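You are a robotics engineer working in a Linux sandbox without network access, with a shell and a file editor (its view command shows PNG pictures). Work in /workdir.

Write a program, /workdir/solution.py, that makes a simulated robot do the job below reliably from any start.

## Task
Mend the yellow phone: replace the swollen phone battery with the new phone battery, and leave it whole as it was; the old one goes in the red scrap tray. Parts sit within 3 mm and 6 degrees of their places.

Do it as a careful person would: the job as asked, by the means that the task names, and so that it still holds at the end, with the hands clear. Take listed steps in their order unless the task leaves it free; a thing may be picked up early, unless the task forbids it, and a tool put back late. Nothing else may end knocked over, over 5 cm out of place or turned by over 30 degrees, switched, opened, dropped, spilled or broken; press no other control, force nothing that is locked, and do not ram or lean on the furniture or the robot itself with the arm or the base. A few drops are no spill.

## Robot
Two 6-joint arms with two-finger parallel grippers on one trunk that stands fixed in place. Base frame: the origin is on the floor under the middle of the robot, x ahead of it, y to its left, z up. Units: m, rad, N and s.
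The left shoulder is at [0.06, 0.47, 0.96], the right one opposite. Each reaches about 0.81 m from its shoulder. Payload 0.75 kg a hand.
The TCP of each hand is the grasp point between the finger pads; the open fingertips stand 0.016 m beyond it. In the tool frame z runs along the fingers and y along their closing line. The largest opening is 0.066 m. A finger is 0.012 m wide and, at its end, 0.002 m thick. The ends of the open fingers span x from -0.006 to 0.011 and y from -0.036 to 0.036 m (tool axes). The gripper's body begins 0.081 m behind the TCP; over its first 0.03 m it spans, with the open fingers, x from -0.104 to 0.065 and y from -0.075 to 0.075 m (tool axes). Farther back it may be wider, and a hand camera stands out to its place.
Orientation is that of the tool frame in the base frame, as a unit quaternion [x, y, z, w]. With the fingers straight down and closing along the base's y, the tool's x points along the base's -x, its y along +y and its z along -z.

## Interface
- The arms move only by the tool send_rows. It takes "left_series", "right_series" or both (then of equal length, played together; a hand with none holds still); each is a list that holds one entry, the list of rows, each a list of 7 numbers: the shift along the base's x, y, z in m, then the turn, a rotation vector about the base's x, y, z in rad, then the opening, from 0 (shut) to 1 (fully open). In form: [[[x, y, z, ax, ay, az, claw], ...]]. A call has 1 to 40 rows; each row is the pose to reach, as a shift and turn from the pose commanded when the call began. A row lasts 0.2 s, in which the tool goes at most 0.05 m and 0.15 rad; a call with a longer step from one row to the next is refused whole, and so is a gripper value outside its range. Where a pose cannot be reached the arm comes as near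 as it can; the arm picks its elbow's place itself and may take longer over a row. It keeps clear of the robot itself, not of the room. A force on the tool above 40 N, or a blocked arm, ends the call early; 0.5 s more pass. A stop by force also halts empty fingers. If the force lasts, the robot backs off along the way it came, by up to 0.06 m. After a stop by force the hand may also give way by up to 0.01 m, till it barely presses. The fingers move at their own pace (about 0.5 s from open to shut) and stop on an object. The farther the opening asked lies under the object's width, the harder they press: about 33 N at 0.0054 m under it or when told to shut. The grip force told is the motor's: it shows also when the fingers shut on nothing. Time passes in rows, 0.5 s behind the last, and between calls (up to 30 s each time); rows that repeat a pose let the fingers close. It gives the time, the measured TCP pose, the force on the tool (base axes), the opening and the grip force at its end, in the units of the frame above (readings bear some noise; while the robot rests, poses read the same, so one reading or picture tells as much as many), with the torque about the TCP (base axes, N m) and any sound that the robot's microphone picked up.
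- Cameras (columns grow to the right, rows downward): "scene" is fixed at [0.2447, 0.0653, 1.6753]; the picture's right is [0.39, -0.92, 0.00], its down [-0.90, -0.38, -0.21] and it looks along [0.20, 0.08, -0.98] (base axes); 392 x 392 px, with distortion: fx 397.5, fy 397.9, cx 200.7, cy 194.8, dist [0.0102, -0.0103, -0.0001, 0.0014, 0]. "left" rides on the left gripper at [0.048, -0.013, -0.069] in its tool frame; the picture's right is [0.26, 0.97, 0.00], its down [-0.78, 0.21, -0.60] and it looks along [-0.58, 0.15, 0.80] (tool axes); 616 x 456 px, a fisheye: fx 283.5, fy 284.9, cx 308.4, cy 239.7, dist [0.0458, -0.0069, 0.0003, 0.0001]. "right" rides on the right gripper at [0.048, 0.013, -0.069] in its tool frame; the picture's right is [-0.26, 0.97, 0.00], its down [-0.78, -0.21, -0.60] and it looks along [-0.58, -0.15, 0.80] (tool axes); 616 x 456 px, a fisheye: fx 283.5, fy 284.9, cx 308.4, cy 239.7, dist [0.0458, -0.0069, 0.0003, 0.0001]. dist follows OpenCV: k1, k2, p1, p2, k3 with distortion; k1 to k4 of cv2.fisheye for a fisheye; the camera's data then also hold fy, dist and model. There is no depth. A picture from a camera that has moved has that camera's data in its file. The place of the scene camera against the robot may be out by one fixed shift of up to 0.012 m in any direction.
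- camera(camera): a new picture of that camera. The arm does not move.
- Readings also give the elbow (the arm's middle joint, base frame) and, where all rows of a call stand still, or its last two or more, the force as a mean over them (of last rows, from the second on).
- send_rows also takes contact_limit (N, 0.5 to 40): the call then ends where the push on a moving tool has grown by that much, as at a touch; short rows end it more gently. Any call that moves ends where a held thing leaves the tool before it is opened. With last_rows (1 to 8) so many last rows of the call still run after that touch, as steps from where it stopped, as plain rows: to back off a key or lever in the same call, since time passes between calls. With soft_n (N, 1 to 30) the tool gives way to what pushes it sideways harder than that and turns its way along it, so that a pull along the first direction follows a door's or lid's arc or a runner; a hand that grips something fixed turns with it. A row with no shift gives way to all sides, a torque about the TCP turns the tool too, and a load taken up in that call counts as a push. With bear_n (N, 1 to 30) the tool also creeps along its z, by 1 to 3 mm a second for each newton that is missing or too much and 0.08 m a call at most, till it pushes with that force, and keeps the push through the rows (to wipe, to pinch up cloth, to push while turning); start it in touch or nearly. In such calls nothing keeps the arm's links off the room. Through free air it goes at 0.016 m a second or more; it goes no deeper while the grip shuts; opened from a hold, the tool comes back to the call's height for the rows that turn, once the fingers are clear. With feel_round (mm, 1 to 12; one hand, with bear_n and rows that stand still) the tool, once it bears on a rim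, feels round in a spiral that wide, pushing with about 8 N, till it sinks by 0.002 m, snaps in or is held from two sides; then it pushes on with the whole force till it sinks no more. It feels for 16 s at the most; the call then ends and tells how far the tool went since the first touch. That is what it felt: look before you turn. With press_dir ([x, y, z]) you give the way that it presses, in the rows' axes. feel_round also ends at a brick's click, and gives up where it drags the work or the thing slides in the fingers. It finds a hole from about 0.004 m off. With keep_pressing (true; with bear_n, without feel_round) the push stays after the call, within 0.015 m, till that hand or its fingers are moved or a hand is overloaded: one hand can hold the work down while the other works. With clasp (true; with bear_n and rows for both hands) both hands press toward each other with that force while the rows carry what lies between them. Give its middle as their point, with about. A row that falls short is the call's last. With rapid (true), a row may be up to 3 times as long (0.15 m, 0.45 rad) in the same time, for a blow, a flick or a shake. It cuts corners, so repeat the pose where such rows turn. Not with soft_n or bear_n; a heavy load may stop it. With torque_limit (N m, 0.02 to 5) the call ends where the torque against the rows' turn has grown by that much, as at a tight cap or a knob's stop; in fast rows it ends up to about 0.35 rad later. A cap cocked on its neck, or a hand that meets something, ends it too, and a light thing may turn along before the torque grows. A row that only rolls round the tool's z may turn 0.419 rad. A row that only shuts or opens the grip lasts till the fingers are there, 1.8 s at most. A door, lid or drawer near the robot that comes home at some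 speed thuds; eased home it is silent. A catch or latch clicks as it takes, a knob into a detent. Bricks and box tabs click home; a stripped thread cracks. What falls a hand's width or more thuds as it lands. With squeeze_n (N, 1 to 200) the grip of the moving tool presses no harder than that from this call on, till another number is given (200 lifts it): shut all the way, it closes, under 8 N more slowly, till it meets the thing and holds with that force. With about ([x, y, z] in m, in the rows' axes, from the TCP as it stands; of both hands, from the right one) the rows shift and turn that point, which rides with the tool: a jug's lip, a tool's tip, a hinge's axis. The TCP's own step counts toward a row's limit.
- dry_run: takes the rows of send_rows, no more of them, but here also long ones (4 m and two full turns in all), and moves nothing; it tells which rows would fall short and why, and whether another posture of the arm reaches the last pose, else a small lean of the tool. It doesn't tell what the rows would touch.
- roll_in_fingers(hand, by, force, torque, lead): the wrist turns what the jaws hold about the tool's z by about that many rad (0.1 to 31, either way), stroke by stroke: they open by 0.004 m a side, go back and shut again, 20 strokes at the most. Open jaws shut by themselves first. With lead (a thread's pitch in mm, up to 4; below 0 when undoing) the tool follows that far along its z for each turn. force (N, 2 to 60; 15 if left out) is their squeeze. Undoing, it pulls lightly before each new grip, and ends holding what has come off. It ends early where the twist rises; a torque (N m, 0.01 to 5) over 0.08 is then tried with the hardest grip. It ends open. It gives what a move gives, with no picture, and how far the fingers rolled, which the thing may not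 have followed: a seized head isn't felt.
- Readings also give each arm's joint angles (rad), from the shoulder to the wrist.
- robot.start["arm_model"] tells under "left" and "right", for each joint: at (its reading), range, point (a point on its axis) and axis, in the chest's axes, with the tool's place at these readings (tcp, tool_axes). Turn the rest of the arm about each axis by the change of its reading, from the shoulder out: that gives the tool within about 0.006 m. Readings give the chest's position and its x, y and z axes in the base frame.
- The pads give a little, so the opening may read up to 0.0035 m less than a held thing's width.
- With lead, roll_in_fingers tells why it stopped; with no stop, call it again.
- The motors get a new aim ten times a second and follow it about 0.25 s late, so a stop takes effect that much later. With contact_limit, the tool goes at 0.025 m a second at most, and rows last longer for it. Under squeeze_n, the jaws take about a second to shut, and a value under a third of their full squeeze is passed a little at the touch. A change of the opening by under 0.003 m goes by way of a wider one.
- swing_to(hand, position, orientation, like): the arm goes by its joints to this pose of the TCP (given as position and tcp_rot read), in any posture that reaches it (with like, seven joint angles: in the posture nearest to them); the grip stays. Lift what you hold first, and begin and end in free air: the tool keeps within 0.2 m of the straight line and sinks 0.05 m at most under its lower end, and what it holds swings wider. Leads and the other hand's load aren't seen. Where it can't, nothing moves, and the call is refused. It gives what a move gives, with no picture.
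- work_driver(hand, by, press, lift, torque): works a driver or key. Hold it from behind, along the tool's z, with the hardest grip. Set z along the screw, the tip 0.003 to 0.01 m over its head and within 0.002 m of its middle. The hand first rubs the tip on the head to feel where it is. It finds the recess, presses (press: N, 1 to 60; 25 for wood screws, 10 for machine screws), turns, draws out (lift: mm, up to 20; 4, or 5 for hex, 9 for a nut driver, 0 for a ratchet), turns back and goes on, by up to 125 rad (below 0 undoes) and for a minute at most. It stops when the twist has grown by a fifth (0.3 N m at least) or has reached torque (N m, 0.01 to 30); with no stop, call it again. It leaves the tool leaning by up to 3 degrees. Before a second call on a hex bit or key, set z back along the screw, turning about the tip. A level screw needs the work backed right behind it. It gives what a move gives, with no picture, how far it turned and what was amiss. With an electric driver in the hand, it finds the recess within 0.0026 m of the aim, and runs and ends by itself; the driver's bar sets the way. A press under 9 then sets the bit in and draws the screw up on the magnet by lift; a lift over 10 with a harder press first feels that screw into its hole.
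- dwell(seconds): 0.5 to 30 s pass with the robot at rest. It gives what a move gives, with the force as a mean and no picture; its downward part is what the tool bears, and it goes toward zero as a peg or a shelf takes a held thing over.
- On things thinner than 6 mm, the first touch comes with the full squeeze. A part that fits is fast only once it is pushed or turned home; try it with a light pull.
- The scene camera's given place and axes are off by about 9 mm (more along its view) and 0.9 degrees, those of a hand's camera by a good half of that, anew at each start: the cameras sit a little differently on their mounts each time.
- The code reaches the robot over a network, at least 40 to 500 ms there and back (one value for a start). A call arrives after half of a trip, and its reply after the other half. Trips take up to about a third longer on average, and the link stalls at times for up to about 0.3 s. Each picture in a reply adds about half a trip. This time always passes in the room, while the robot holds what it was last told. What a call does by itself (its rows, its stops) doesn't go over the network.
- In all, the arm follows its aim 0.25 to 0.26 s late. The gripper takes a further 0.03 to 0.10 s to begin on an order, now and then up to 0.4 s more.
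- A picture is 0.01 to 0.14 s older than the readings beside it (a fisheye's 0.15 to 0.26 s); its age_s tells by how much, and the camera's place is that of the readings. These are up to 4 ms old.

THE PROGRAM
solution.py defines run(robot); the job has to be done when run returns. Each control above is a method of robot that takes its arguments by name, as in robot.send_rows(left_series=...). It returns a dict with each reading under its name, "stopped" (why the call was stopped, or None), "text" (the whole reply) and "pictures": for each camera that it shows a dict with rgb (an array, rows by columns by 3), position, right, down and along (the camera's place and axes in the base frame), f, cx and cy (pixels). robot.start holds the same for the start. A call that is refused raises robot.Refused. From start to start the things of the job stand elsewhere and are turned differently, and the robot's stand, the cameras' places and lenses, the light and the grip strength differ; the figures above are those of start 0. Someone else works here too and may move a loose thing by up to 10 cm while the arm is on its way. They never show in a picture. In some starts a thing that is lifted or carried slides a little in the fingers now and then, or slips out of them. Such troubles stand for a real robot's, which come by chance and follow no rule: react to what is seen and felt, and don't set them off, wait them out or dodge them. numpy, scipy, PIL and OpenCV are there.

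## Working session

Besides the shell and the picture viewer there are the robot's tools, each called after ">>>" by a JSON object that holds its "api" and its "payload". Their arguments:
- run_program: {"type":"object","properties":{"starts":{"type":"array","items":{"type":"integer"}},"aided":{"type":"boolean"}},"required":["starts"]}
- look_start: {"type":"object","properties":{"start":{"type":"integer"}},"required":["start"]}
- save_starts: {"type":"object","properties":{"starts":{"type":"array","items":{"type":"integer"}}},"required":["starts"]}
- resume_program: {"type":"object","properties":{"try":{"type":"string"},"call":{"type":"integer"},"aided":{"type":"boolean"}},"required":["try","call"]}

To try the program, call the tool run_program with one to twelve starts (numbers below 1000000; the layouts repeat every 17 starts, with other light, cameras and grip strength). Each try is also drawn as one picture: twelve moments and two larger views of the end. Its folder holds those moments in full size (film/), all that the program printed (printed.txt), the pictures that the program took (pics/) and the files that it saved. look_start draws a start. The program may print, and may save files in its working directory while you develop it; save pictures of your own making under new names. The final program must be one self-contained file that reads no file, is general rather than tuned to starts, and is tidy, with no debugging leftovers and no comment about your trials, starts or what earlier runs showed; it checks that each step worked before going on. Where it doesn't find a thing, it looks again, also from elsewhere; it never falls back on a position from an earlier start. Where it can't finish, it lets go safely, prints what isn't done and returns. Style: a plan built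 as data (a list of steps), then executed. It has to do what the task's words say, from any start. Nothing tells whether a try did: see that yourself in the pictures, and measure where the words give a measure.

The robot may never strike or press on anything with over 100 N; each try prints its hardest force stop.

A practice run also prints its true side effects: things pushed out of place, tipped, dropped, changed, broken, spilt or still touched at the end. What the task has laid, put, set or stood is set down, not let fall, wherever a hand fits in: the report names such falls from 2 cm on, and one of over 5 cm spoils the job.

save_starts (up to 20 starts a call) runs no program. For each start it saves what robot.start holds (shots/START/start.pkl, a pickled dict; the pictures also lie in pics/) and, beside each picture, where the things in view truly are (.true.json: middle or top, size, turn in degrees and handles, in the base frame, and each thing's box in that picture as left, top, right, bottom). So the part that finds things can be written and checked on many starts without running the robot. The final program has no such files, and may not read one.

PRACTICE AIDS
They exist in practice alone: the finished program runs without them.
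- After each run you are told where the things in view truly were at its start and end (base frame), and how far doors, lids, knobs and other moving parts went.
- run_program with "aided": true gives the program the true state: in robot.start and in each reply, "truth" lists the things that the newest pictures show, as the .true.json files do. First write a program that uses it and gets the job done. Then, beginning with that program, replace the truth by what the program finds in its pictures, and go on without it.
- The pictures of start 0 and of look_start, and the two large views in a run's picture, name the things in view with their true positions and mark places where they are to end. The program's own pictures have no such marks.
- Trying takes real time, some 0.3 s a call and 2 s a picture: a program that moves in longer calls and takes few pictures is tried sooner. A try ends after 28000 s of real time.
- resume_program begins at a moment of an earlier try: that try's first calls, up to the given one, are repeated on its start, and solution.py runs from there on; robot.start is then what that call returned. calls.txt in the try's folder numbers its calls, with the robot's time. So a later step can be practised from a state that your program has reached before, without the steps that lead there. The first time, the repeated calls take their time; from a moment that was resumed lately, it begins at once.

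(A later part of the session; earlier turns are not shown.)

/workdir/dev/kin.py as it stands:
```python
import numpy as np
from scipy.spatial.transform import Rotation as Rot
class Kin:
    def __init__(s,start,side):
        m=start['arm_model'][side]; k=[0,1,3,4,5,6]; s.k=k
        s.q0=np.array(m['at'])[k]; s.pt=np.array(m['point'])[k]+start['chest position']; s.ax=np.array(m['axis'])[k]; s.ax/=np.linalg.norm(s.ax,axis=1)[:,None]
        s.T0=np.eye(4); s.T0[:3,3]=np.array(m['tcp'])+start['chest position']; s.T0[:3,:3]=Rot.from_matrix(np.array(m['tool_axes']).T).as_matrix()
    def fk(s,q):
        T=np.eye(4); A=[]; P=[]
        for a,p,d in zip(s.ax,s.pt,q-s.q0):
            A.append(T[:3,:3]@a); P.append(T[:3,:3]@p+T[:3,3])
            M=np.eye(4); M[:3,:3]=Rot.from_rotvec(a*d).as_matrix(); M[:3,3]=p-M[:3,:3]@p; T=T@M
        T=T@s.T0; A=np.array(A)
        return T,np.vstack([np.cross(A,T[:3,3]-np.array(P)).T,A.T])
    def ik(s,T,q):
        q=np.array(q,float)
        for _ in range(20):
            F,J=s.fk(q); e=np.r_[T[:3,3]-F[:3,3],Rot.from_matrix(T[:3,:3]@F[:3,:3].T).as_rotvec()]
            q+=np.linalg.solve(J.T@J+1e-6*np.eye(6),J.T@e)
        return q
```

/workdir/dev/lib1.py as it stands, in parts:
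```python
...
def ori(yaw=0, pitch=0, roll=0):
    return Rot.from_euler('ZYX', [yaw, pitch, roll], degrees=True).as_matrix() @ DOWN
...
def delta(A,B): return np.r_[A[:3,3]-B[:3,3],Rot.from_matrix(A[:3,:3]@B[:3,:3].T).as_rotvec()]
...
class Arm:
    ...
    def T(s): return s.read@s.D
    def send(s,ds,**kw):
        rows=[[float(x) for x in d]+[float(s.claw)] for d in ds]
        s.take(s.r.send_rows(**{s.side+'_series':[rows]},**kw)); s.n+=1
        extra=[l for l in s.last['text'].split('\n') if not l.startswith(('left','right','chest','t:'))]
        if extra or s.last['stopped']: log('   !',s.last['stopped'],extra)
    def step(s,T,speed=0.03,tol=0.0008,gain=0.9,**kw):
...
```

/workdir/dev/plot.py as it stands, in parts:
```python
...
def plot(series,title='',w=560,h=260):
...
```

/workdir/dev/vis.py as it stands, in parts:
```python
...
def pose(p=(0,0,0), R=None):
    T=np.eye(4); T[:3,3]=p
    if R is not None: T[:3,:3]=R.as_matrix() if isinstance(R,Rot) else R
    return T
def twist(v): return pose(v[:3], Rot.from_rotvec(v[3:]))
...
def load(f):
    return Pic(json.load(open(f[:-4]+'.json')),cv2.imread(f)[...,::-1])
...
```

```bash
cd /workdir; cat >> dev/plot.py <<'EOF'
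def scatter(series,title='',w=420,h=300):
    im=np.full((h,w,3),255,np.uint8); cols=[(0,0,220),(0,160,0),(220,0,0),(0,150,200),(200,0,200),(90,90,90)]
    xs=np.concatenate([s[0] for s in series]); ys=np.concatenate([s[1] for s in series])
    x0,x1,y0,y1=xs.min(),xs.max()+1e-9,ys.min(),ys.max()+1e-9
    f=lambda x,y:(int(40+(x-x0)/(x1-x0)*(w-50)),int(h-20-(y-y0)/(y1-y0)*(h-40)))
    st=10 if x1-x0>50 else 5
    for y in np.arange(np.ceil(y0/st)*st,y1,st): cv2.line(im,f(x0,y),f(x1,y),(220,220,220)); cv2.putText(im,'%.0f'%y,(0,f(x0,y)[1]),0,0.35,(0,0,0))
    for x in np.arange(np.ceil(x0/st)*st,x1,st): cv2.line(im,f(x,y0),f(x,y1),(220,220,220)); cv2.putText(im,'%.0f'%x,(f(x,y0)[0]-10,h-5),0,0.35,(0,0,0))
    for (X,Y),c in zip(series,cols):
        for x,y in zip(X,Y): cv2.circle(im,f(x,y),2,c,-1)
    cv2.putText(im,title,(45,12),0,0.45,(0,0,0)); return im
EOF
cat > dev/a3.py <<'EOF'
import sys; sys.path.insert(0,'dev')
from vis import *; from plot import *
import pickle,glob
rows=[]
for f in sorted(glob.glob('runs/010_start*/id.pkl')):
    o=pickle.load(open(f,'rb')); qc=np.array([a['qc'] for a in o])*1e3; q=np.array([a['q'] for a in o])*1e3
    x=qc[1:]-q[:-1]; d=q[1:]-q[:-1]
    rows.append(np.hstack([scatter([(x[:54,j],d[:54,j]),(x[54:,j],d[54:,j])],f[9:15]+' joint %d'%j) for j in (0,1,2,4)]))
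    tau=np.array([a['J'].T@np.r_[a['F'],a['tq']] for a in o]); e=(q-qc)*1e-3
    print([np.polyfit(e[:,j],tau[:,j],1).round(2) for j in range(6)], [np.corrcoef(e[:,j],tau[:,j])[0,1].round(2) for j in range(6)])
cv2.imwrite('w/a.png',np.vstack(rows))
EOF
python3 dev/a3.py
```

```text
[array([ 8.44, -0.01]), array([22.58,  0.15]), array([69.8 , -1.97]), array([1.24, 0.  ]), array([35.  ,  0.53]), array([ 3.91, -0.01])] [np.float64(0.11), np.float64(0.45), np.float64(0.56), np.float64(0.03), np.float64(0.32), np.float64(0.47)]
[array([1.505e+01, 1.000e-02]), array([13.2 ,  0.07]), array([41.23, -0.99]), array([-3.18, -0.  ]), array([24.12,  0.3 ]), array([3.75, 0.01])] [np.float64(0.18), np.float64(0.31), np.float64(0.44), np.float64(-0.09), np.float64(0.24), np.float64(0.48)]
[array([7.16, 0.09]), array([15.22,  0.16]), array([72.06, -2.33]), array([ 7.17, -0.02]), array([48.74,  0.89]), array([3.89, 0.01])] [np.float64(0.09), np.float64(0.31), np.float64(0.58), np.float64(0.15), np.float64(0.4), np.float64(0.45)]
[array([ 4.61, -0.03]), array([19.99,  0.08]), array([60.93, -1.28]), array([ 8.02, -0.02]), array([12.58,  0.18]), array([3.94, 0.01])] [np.float64(0.05), np.float64(0.45), np.float64(0.53), np.float64(0.17), np.float64(0.14), np.float64(0.53)]
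```

View /workdir/w/a.png

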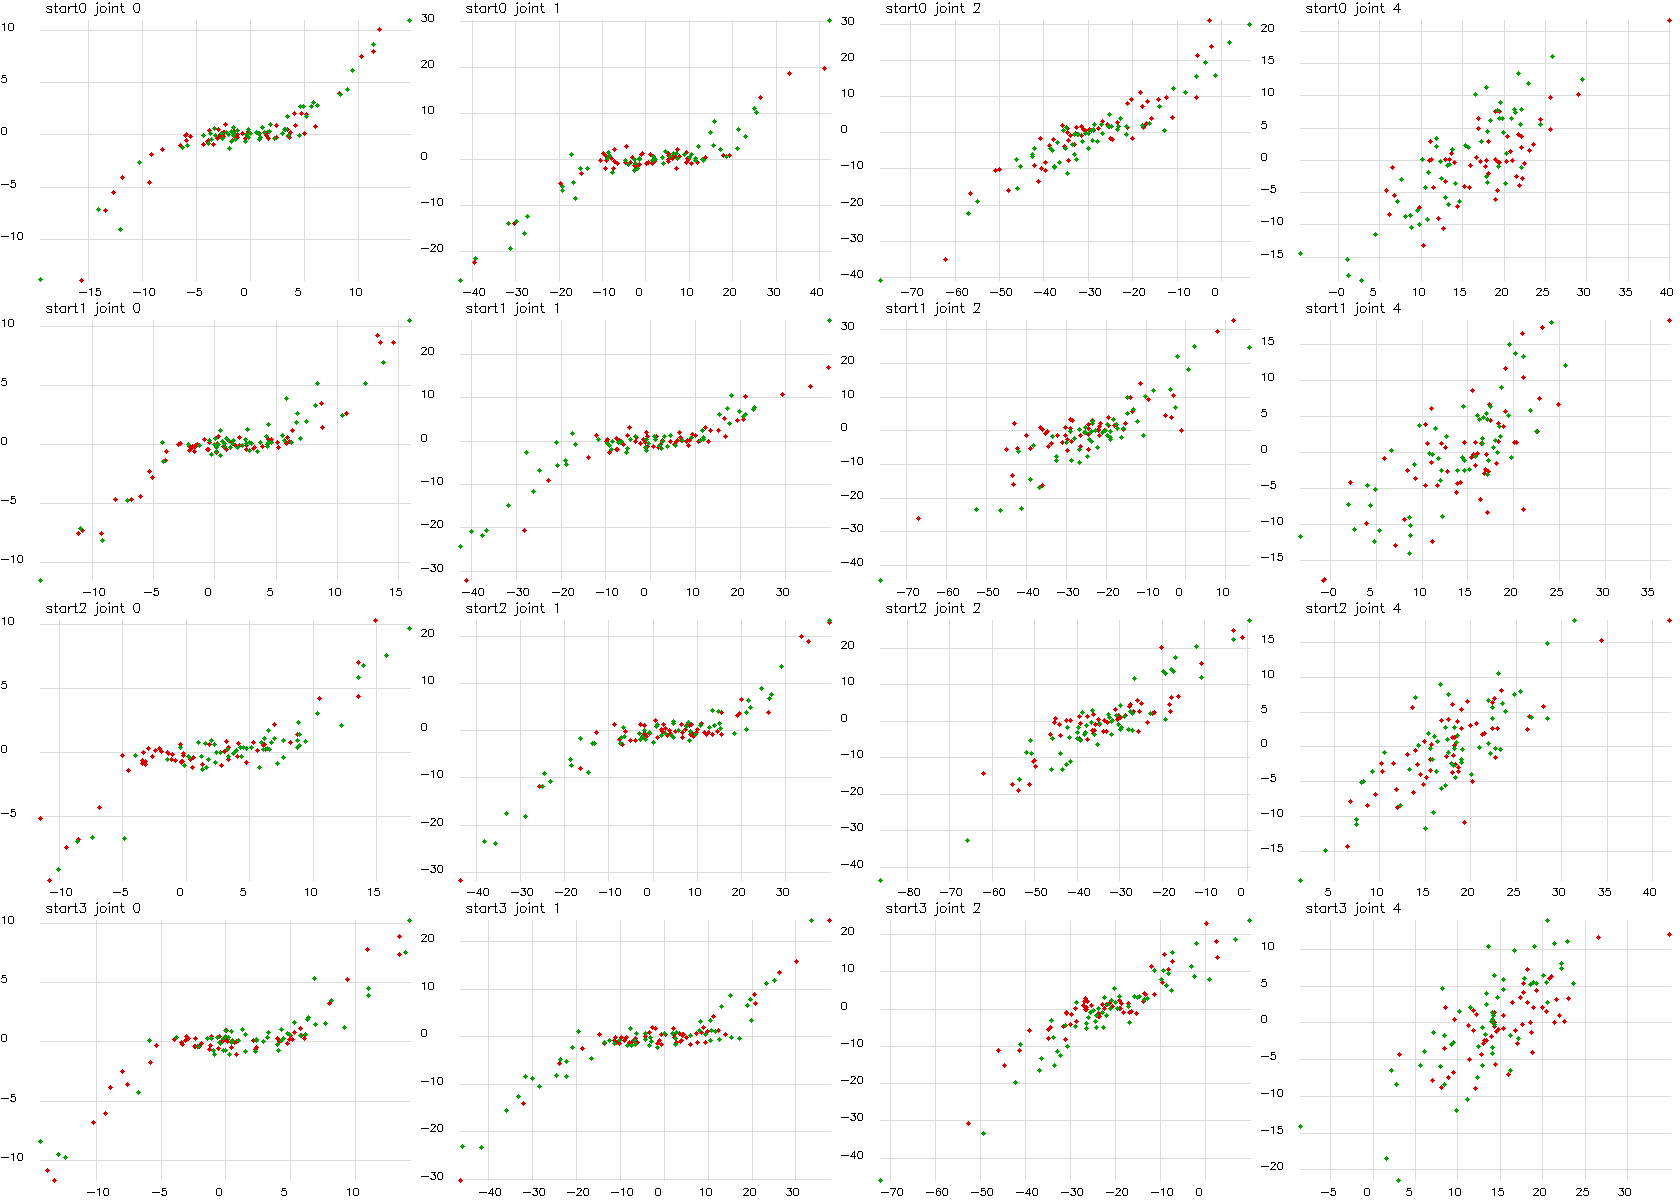

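```bash
cd /workdir; cat > dev/a4.py <<'EOF'
import sys; sys.path.insert(0,'dev')
from vis import *; from plot import *
import pickle,glob
np.set_printoptions(precision=2,suppress=True,linewidth=150)
ims=[]
for f in sorted(glob.glob('runs/010_start*/id.pkl'))[:2]:
    o=pickle.load(open(f,'rb')); qc=np.array([a['qc'] for a in o])*1e3; q=np.array([a['q'] for a in o])*1e3; jj=np.array([a['j'] for a in o])*1e3
    print('q-j',(q-jj).mean(0),(q-jj).std(0))
    n=np.arange(len(o))
    for j in (1,2,4):
        s=(q-qc)[:,j].mean()
        ims.append(plot([(n[:60],qc[:60,j]+s-qc[0,j]),(n[:60],q[:60,j]-qc[0,j]),(n[:60],jj[:60,j]-qc[0,j])],'j%d'%j,w=850))
    x=qc[1:]-jj[:-1]; d=jj[1:]-jj[:-1]; R=[]
    for j in range(6):
        g=lambda p:np.sign(x[:,j]+p[0])*np.maximum(abs(x[:,j]+p[0])-p[1],0)*p[2]+p[3]*(x[:,j]+p[0])-d[:,j]
        r=least_squares(g,[-x[:,j].mean(),4,1,0]); print(j,r.x,r.fun.std().round(2)); R.append(r.fun)
    R=np.array(R); print(np.corrcoef(R)); print('lag',[np.corrcoef(R[j,1:],R[j,:-1])[0,1].round(2) for j in range(6)]); print('vs dqc'); print(np.corrcoef(R,np.diff(qc,axis=0).T)[:6,6:])
cv2.imwrite('w/a.png',np.hstack([np.vstack(ims[:3]),np.vstack(ims[3:])]))
EOF
python3 dev/a4.py
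```

```text
q-j [-0.61  1.17 -1.56  0.23  0.44 -0.79] [0.64 1.01 1.72 0.86 1.66 1.08]
0 [1.68 4.87 1.01 0.03] 0.83
1 [-1.44 13.65  0.8   0.04] 1.81
2 [29.74  6.15  0.65  0.25] 3.28
3 [-4.92  3.78  0.47  0.49] 1.75
4 [-16.77   9.47   0.31   0.72] 4.1
5 [2.72 5.62 0.44 0.33] 1.91
[[ 1.    0.22 -0.07 -0.19  0.05  0.08]
 [ 0.22  1.   -0.35 -0.13  0.24 -0.09]
 [-0.07 -0.35  1.    0.11 -0.5  -0.18]
 [-0.19 -0.13  0.11  1.    0.12 -0.09]
 [ 0.05  0.24 -0.5   0.12  1.   -0.09]
 [ 0.08 -0.09 -0.18 -0.09 -0.09  1.  ]]
lag [np.float64(-0.05), np.float64(-0.08), np.float64(0.3), np.float64(-0.2), np.float64(-0.02), np.float64(-0.12)]
vs dqc
[[ 0.05 -0.2   0.07 -0.    0.    0.1 ]
 [-0.1   0.14 -0.01  0.1   0.14 -0.11]
 [ 0.14 -0.17 -0.03 -0.2  -0.01 -0.05]
 [-0.02  0.29  0.09  0.09  0.01 -0.07]
 [-0.04  0.22  0.21  0.12 -0.07  0.14]
 [-0.27 -0.13  0.03 -0.04 -0.03  0.17]]
q-j [-0.24  0.4   0.23  0.07 -0.63 -0.15] [0.78 0.83 1.55 0.97 1.43 1.22]
0 [-1.17  4.39  0.84  0.1 ] 0.97
1 [ 0.37 14.99  0.8   0.07] 2.16
2 [23.37  7.76  0.6   0.25] 4.34
3 [1.55 8.68 0.98 0.49] 1.69
4 [-13.8    1.34  -0.22   1.05] 4.6
5 [-1.57  6.98  1.09  0.28] 1.95
[[ 1.    0.08 -0.04 -0.24  0.04  0.28]
 [ 0.08  1.   -0.36 -0.11  0.51  0.11]
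 [-0.04 -0.36  1.   -0.02 -0.75 -0.1 ]
 [-0.24 -0.11 -0.02  1.    0.15 -0.29]
 [ 0.04  0.51 -0.75  0.15  1.   -0.04]
 [ 0.28  0.11 -0.1  -0.29 -0.04  1.  ]]
lag [np.float64(-0.14), np.float64(0.02), np.float64(0.29), np.float64(-0.19), np.float64(0.13), np.float64(-0.2)]
vs dqc
[[ 0.01 -0.08  0.17 -0.13  0.13  0.18]
 [ 0.    0.11  0.11  0.04  0.01  0.06]
 [-0.04 -0.2  -0.17  0.03  0.17  0.03]
 [-0.05  0.11 -0.03  0.17 -0.19  0.04]
 [ 0.07  0.22  0.15 -0.01 -0.12  0.  ]
 [-0.02  0.09  0.13 -0.16  0.05  0.17]]
```

View /workdir/w/a.png

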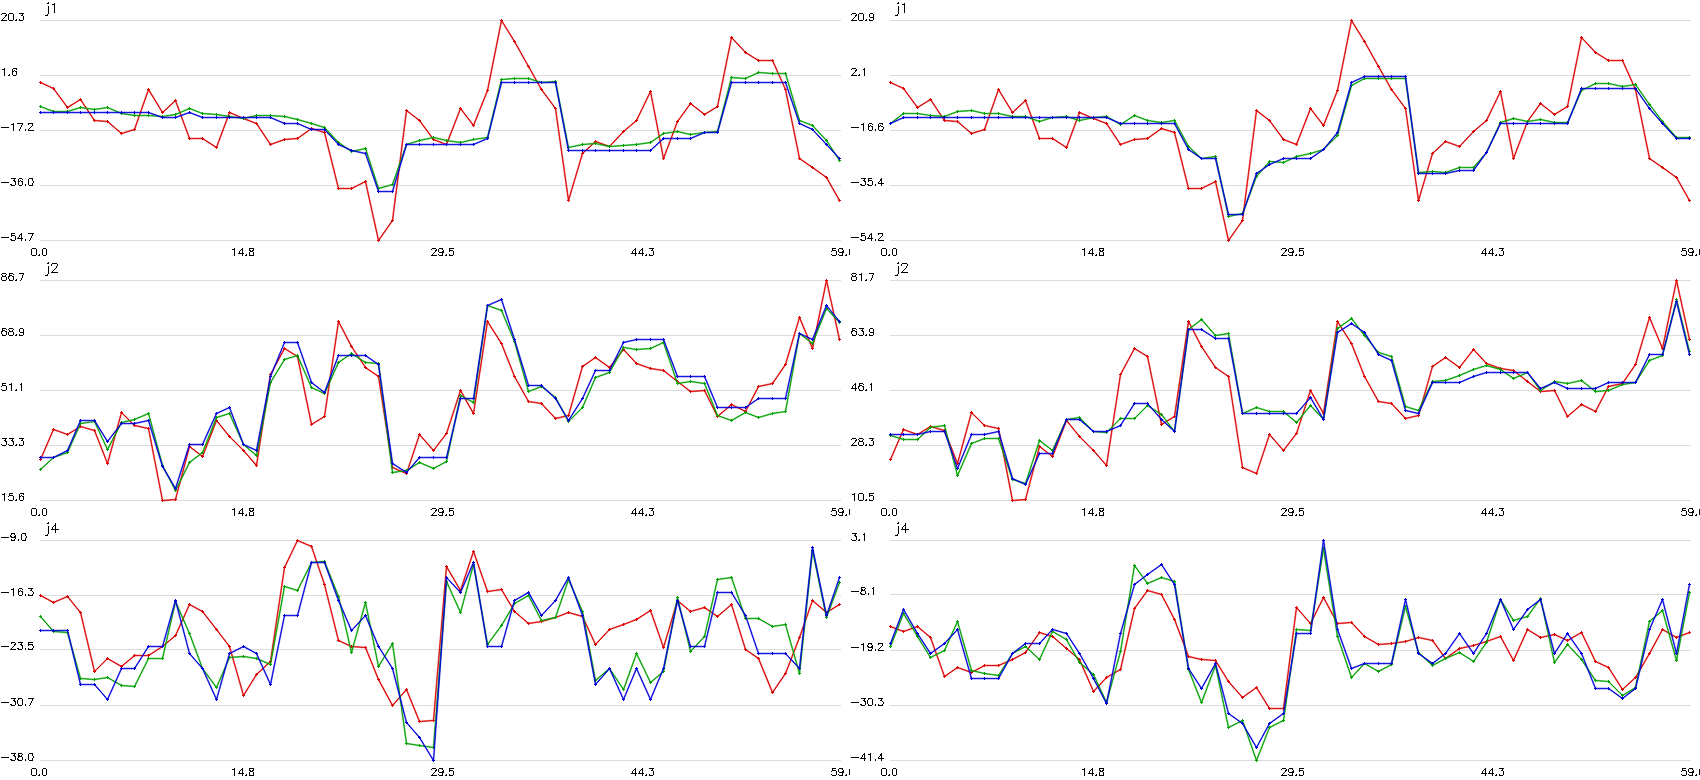

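```bash
cd /workdir; cat > dev/a5.py <<'EOF'
import sys; sys.path.insert(0,'dev')
from vis import *; from plot import *
import pickle,glob
np.set_printoptions(precision=2,suppress=True,linewidth=150)
A=[];E=[];N=[];DD=[]
for f in sorted(glob.glob('runs/010_start*/id.pkl')):
    o=pickle.load(open(f,'rb')); qc=np.array([a['qc'] for a in o])*1e3; q=np.array([a['q'] for a in o])*1e3; jj=np.array([a['j'] for a in o])*1e3
    J=o[0]['J']; dc=np.diff(qc,axis=0)@J.T; e=(jj-qc); e-=e.mean(0)
    A.append(np.linalg.norm(dc[:,:3],axis=1)); E.append(np.c_[e[1:],np.diff(e,axis=0)]); N.append([a['n'] for a in o[1:]]); DD.append(np.c_[np.diff(qc,axis=0),dc])
A=np.concatenate(A);E=np.vstack(E);N=np.concatenate(N);DD=np.vstack(DD)
for n in (1,4):
  for lo,hi in ((0,2.5),(2.5,5),(5,10),(10,40)):
    k=(A>lo)&(A<=hi)&(N==n); print(n,lo,hi,k.sum(),E[k].std(0))
for j in (3,4,5):
    w=np.linalg.lstsq(DD[:,:6],E[:,j],rcond=None)[0]; print(j,w,E[:,j].std(),(E[:,j]-DD[:,:6]@w).std())
# same command sequence on four starts: is the error repeatable?
e=E[:,4].reshape(4,-1); print(np.corrcoef(e))
EOF
python3 dev/a5.py
```

```text
1 0 2.5 24 [2.9  5.59 6.19 2.18 4.01 4.41 1.32 3.01 3.72 2.26 3.11 3.55]
1 2.5 5 68 [3.61 6.91 5.47 2.13 3.99 3.91 2.84 4.53 5.49 2.45 4.78 4.06]
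1 5 10 84 [3.68 8.72 6.89 2.01 4.41 3.92 3.32 7.51 7.6  2.79 4.88 3.48]
1 10 40 40 [ 3.41 12.28  6.96  2.15  4.27  2.82  2.12 12.75  6.39  2.72  5.22  2.72]
4 0 2.5 12 [1.99 5.97 4.9  2.8  3.75 2.59 2.27 1.43 3.17 4.48 3.46 1.94]
4 2.5 5 64 [2.87 8.03 4.59 3.06 4.68 4.05 2.77 5.88 4.88 3.73 5.59 3.45]
4 5 10 68 [ 3.13 10.62  5.73  2.17  4.3   3.2   3.41  7.22  6.71  2.73  6.21  3.16]
4 10 40 76 [ 3.03 14.04  5.33  1.79  3.68  2.95  3.   14.47  6.22  2.79  5.22  3.72]
3 [ 0.01 -0.01 -0.   -0.33  0.03  0.  ] 2.370969431492977 1.8746571725913663
4 [-0.02 -0.07 -0.06 -0.01 -0.1   0.03] 4.3118398049878905 4.090292573140433
5 [ 0.04  0.01 -0.01 -0.01  0.03 -0.59] 3.59470421312475 2.6422444077224045
[[1.   0.07 0.28 0.34]
 [0.07 1.   0.11 0.25]
 [0.28 0.11 1.   0.25]
 [0.34 0.25 0.25 1.  ]]
```

```bash
cd /workdir; cat > dev/e4.py <<'EOF'
def run(robot):
    L = Arm(robot, 'left'); R = Arm(robot, 'right')
    R.step(pose([0.3, -0.2, 1.0], ori()))
    C=L.read.copy(); out=[]
    def go(T,n=1,hold=1):
        nonlocal C
        d=delta(T,C); L.send([d*(i+1)/n for i in range(n)]+[d]*hold); C=T
        out.append(dict(qc=L.K.ik(T,L.q),C=C,q=L.q.copy(),j=np.array(L.last['left_joint angles'])[L.K.k],read=L.read,F=L.F,tq=L.tq,J=L.J,n=n))
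    T0=pose([0.495,0.14,0.85],ori()); go(T0,14,1)
    q0=L.K.ik(T0,L.q)
    for k in range(5): go(T0)
    for k in range(16): go(pose((0,0,-0.0003*(k+1)))@T0)
    for k in range(12): go(pose((0,0,-0.005+0.015*(k%2)))@T0,3)
    qq=L.K.ik(C,L.q)
    for v in list(range(1,11))+list(range(9,-1,-1)): go(L.K.fk(qq+np.array([0,0,0,0,0.002*v,0]))[0])
    for v in list(range(1,9))+list(range(7,-1,-1)): go(L.K.fk(qq+np.array([0,0,0,0.002*v,0,0]))[0])
    for k in range(16): go(pose((0.003*(k+1),0,0.01))@T0@pose((0.024,0,0)),1)
    pickle.dump(out,open('id.pkl','wb'))
EOF
cat dev/lib1.py dev/e4.py > solution.py
```

```text
(no output)
```

>>> {"api": "run_program", "payload": {"starts": [1], "aided": true}}

```text
start 1: the program ran to its end; ended at 95 s after 87 calls; force stops 0; side effects: none; picture: runs/011_start1/film.png
truly, at the start (base frame, m): new phone battery middle [0.403, 0.015, 0.778], turned -116.0 degrees; phone back cover middle [0.495, 0.138, 0.787], turned -90.0 degrees; red scrap tray top [0.545, 0.008, 0.764], turned -90.0 degrees; battery rest middle [0.403, 0.015, 0.767], turned -116.0 degrees; red scrap tray middle [0.545, 0.008, 0.774], turned -90.0 degrees; microfibre cloth middle [0.447, 0.432, 0.761], its own corners [[0.548, 0.352, 0.761], [0.529, 0.528, 0.761], [0.352, 0.51, 0.761], [0.371, 0.334, 0.761]], 100% lying open; phone repair leaflet middle [0.736, 0.227, 0.893], turned -96.0 degrees
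truly, at the end (base frame, m): new phone battery middle [0.403, 0.015, 0.778], turned -116.0 degrees; phone back cover middle [0.495, 0.138, 0.787], turned -90.0 degrees; red scrap tray top [0.545, 0.008, 0.764], turned -90.0 degrees; red scrap tray middle [0.545, 0.008, 0.774], turned -90.0 degrees; battery rest middle [0.403, 0.015, 0.767], turned -116.0 degrees; phone repair leaflet middle [0.736, 0.227, 0.893], turned -96.0 degrees; microfibre cloth middle [0.447, 0.432, 0.761], its own corners [[0.548, 0.352, 0.761], [0.529, 0.528, 0.761], [0.352, 0.51, 0.761], [0.371, 0.334, 0.761]], 100% lying open
```

```bash
cd /workdir; cat > dev/a4.py <<'EOF'
import sys; sys.path.insert(0,'dev')
from vis import *; from plot import *
import pickle,glob
ims=[]
o=pickle.load(open('runs/011_start1/id.pkl','rb')); qc=np.array([a['qc'] for a in o])*1e3; q=np.array([a['q'] for a in o])*1e3; jj=np.array([a['j'] for a in o])*1e3
n=np.arange(len(o)); m=70
for j in range(6): ims.append(plot([(n[:m],qc[:m,j]-qc[0,j]),(n[:m],q[:m,j]-qc[0,j]),(n[:m],jj[:m,j]-qc[0,j])],'j%d'%j))
P=np.array([a['read'][:3,3] for a in o])*1e3; C=np.array([a['C'][:3,3] for a in o])*1e3
for j in range(3): ims.append(plot([(n,C[:,j]-C[0,j]),(n,P[:,j]-C[0,j])],'xyz'[j]))
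cv2.imwrite('w/a.png',np.vstack([np.hstack(ims[i:i+3]) for i in (0,3,6)]))
EOF
python3 dev/a4.py
```

```text
(no output)
```

View /workdir/w/a.png

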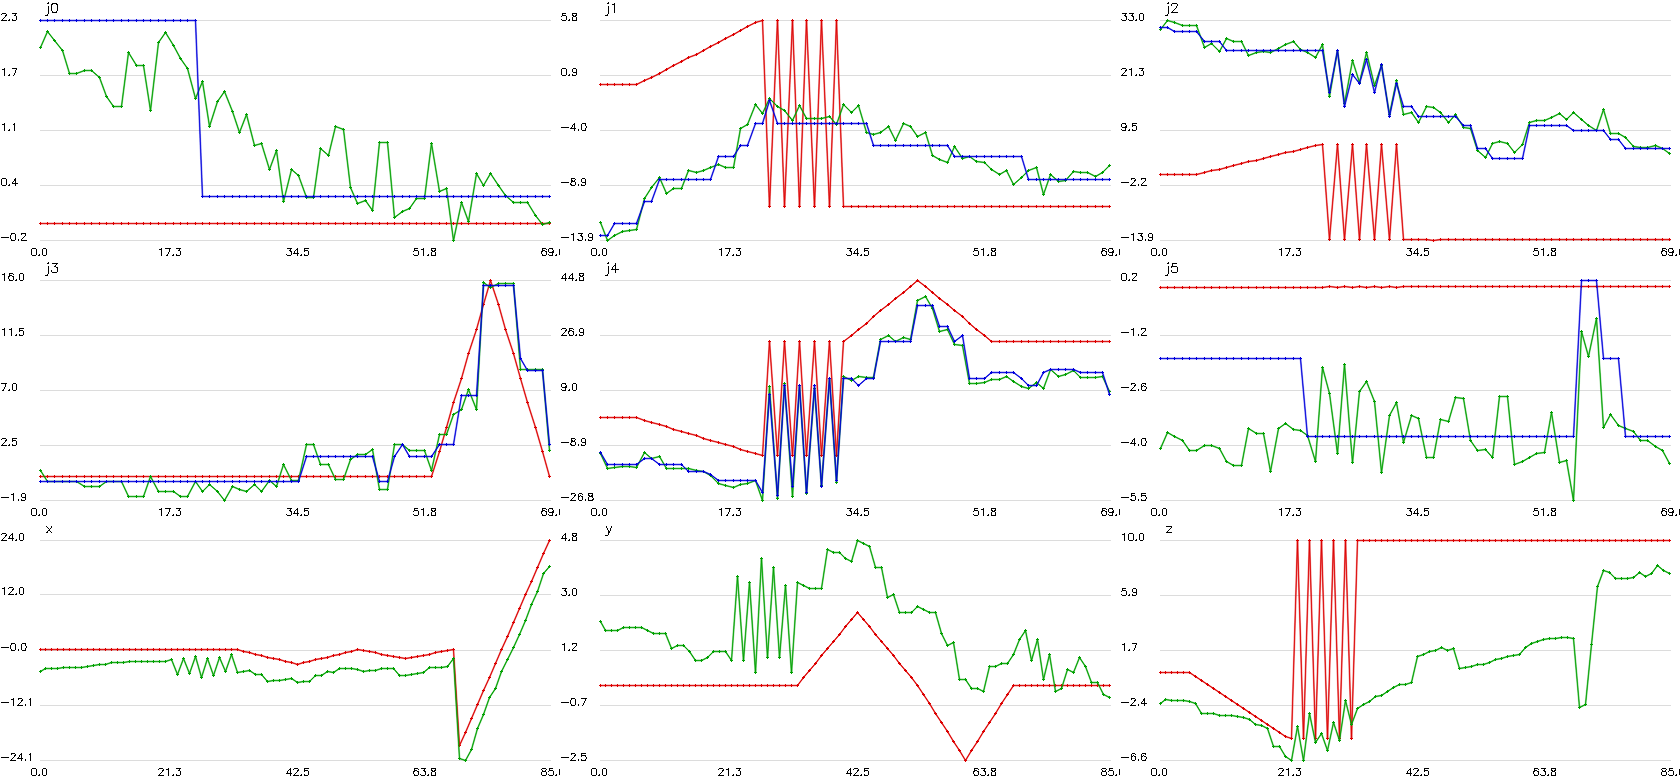

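```bash
cd /workdir; cat > dev/e4.py <<'EOF'
def run(robot):
    L = Arm(robot, 'left'); R = Arm(robot, 'right')
    R.step(pose([0.3, -0.2, 1.0], ori()))
    C=L.read.copy(); out=[]
    def go(T,n=1,hold=1,wig=0,wz=0):
        nonlocal C
        d=delta(T,C); rows=[d*(i+1)/n for i in range(n)]
        if wig or wz: rows+=[delta(T@twist([0,0,wz,0,0,wig]),C)]
        L.send(rows+[d]*hold); C=T
        out.append(dict(qc=L.K.ik(T,L.q),C=C,q=L.q.copy(),j=np.array(L.last['left_joint angles'])[L.K.k],read=L.read,F=L.F,tq=L.tq,J=L.J,n=n))
    T0=pose([0.495,0.14,0.85],ori()); go(T0,14,1)
    qq=L.K.ik(C,L.q)
    for v in range(1,21): go(L.K.fk(qq+np.array([0,0,0,0,0,0.002*v]))[0])
    qq=L.K.ik(C,L.q)
    for v in range(1,17): go(L.K.fk(qq+np.array([0,0,0,0,0.002*v,0]))[0],wig=0.03)
    for v in range(15,-1,-1): go(L.K.fk(qq+np.array([0,0,0,0,0.002*v,0]))[0],hold=4)
    for v in range(1,17): go(L.K.fk(qq+np.array([0,0,0,0,0.002*v,0]))[0],hold=0)
    pickle.dump(out,open('id.pkl','wb'))
EOF
cat dev/lib1.py dev/e4.py > solution.py
```

```text
(no output)
```

>>> {"api": "run_program", "payload": {"starts": [1], "aided": true}}

```text
start 1: the program ran to its end; ended at 82 s after 70 calls; force stops 0; side effects: none; picture: runs/012_start1/film.png
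truly, at the start (base frame, m): new phone battery middle [0.403, 0.015, 0.778], turned -116.0 degrees; phone back cover middle [0.495, 0.138, 0.787], turned -90.0 degrees; red scrap tray top [0.545, 0.008, 0.764], turned -90.0 degrees; battery rest middle [0.403, 0.015, 0.767], turned -116.0 degrees; red scrap tray middle [0.545, 0.008, 0.774], turned -90.0 degrees; microfibre cloth middle [0.447, 0.432, 0.761], its own corners [[0.548, 0.352, 0.761], [0.529, 0.528, 0.761], [0.352, 0.51, 0.761], [0.371, 0.334, 0.761]], 100% lying open; phone repair leaflet middle [0.736, 0.227, 0.893], turned -96.0 degrees
truly, at the end (base frame, m): new phone battery middle [0.403, 0.015, 0.778], turned -116.0 degrees; phone back cover middle [0.495, 0.138, 0.787], turned -90.0 degrees; red scrap tray top [0.545, 0.008, 0.764], turned -90.0 degrees; red scrap tray middle [0.545, 0.008, 0.774], turned -90.0 degrees; battery rest middle [0.403, 0.015, 0.767], turned -116.0 degrees; phone repair leaflet middle [0.736, 0.227, 0.893], turned -96.0 degrees; microfibre cloth middle [0.447, 0.432, 0.761], its own corners [[0.548, 0.352, 0.761], [0.529, 0.528, 0.761], [0.352, 0.51, 0.761], [0.371, 0.334, 0.761]], 100% lying open
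```

```bash
cd /workdir; sed -i 's/011_start1/012_start1/' dev/a4.py; python3 dev/a4.py
```

```text
(no output)
```

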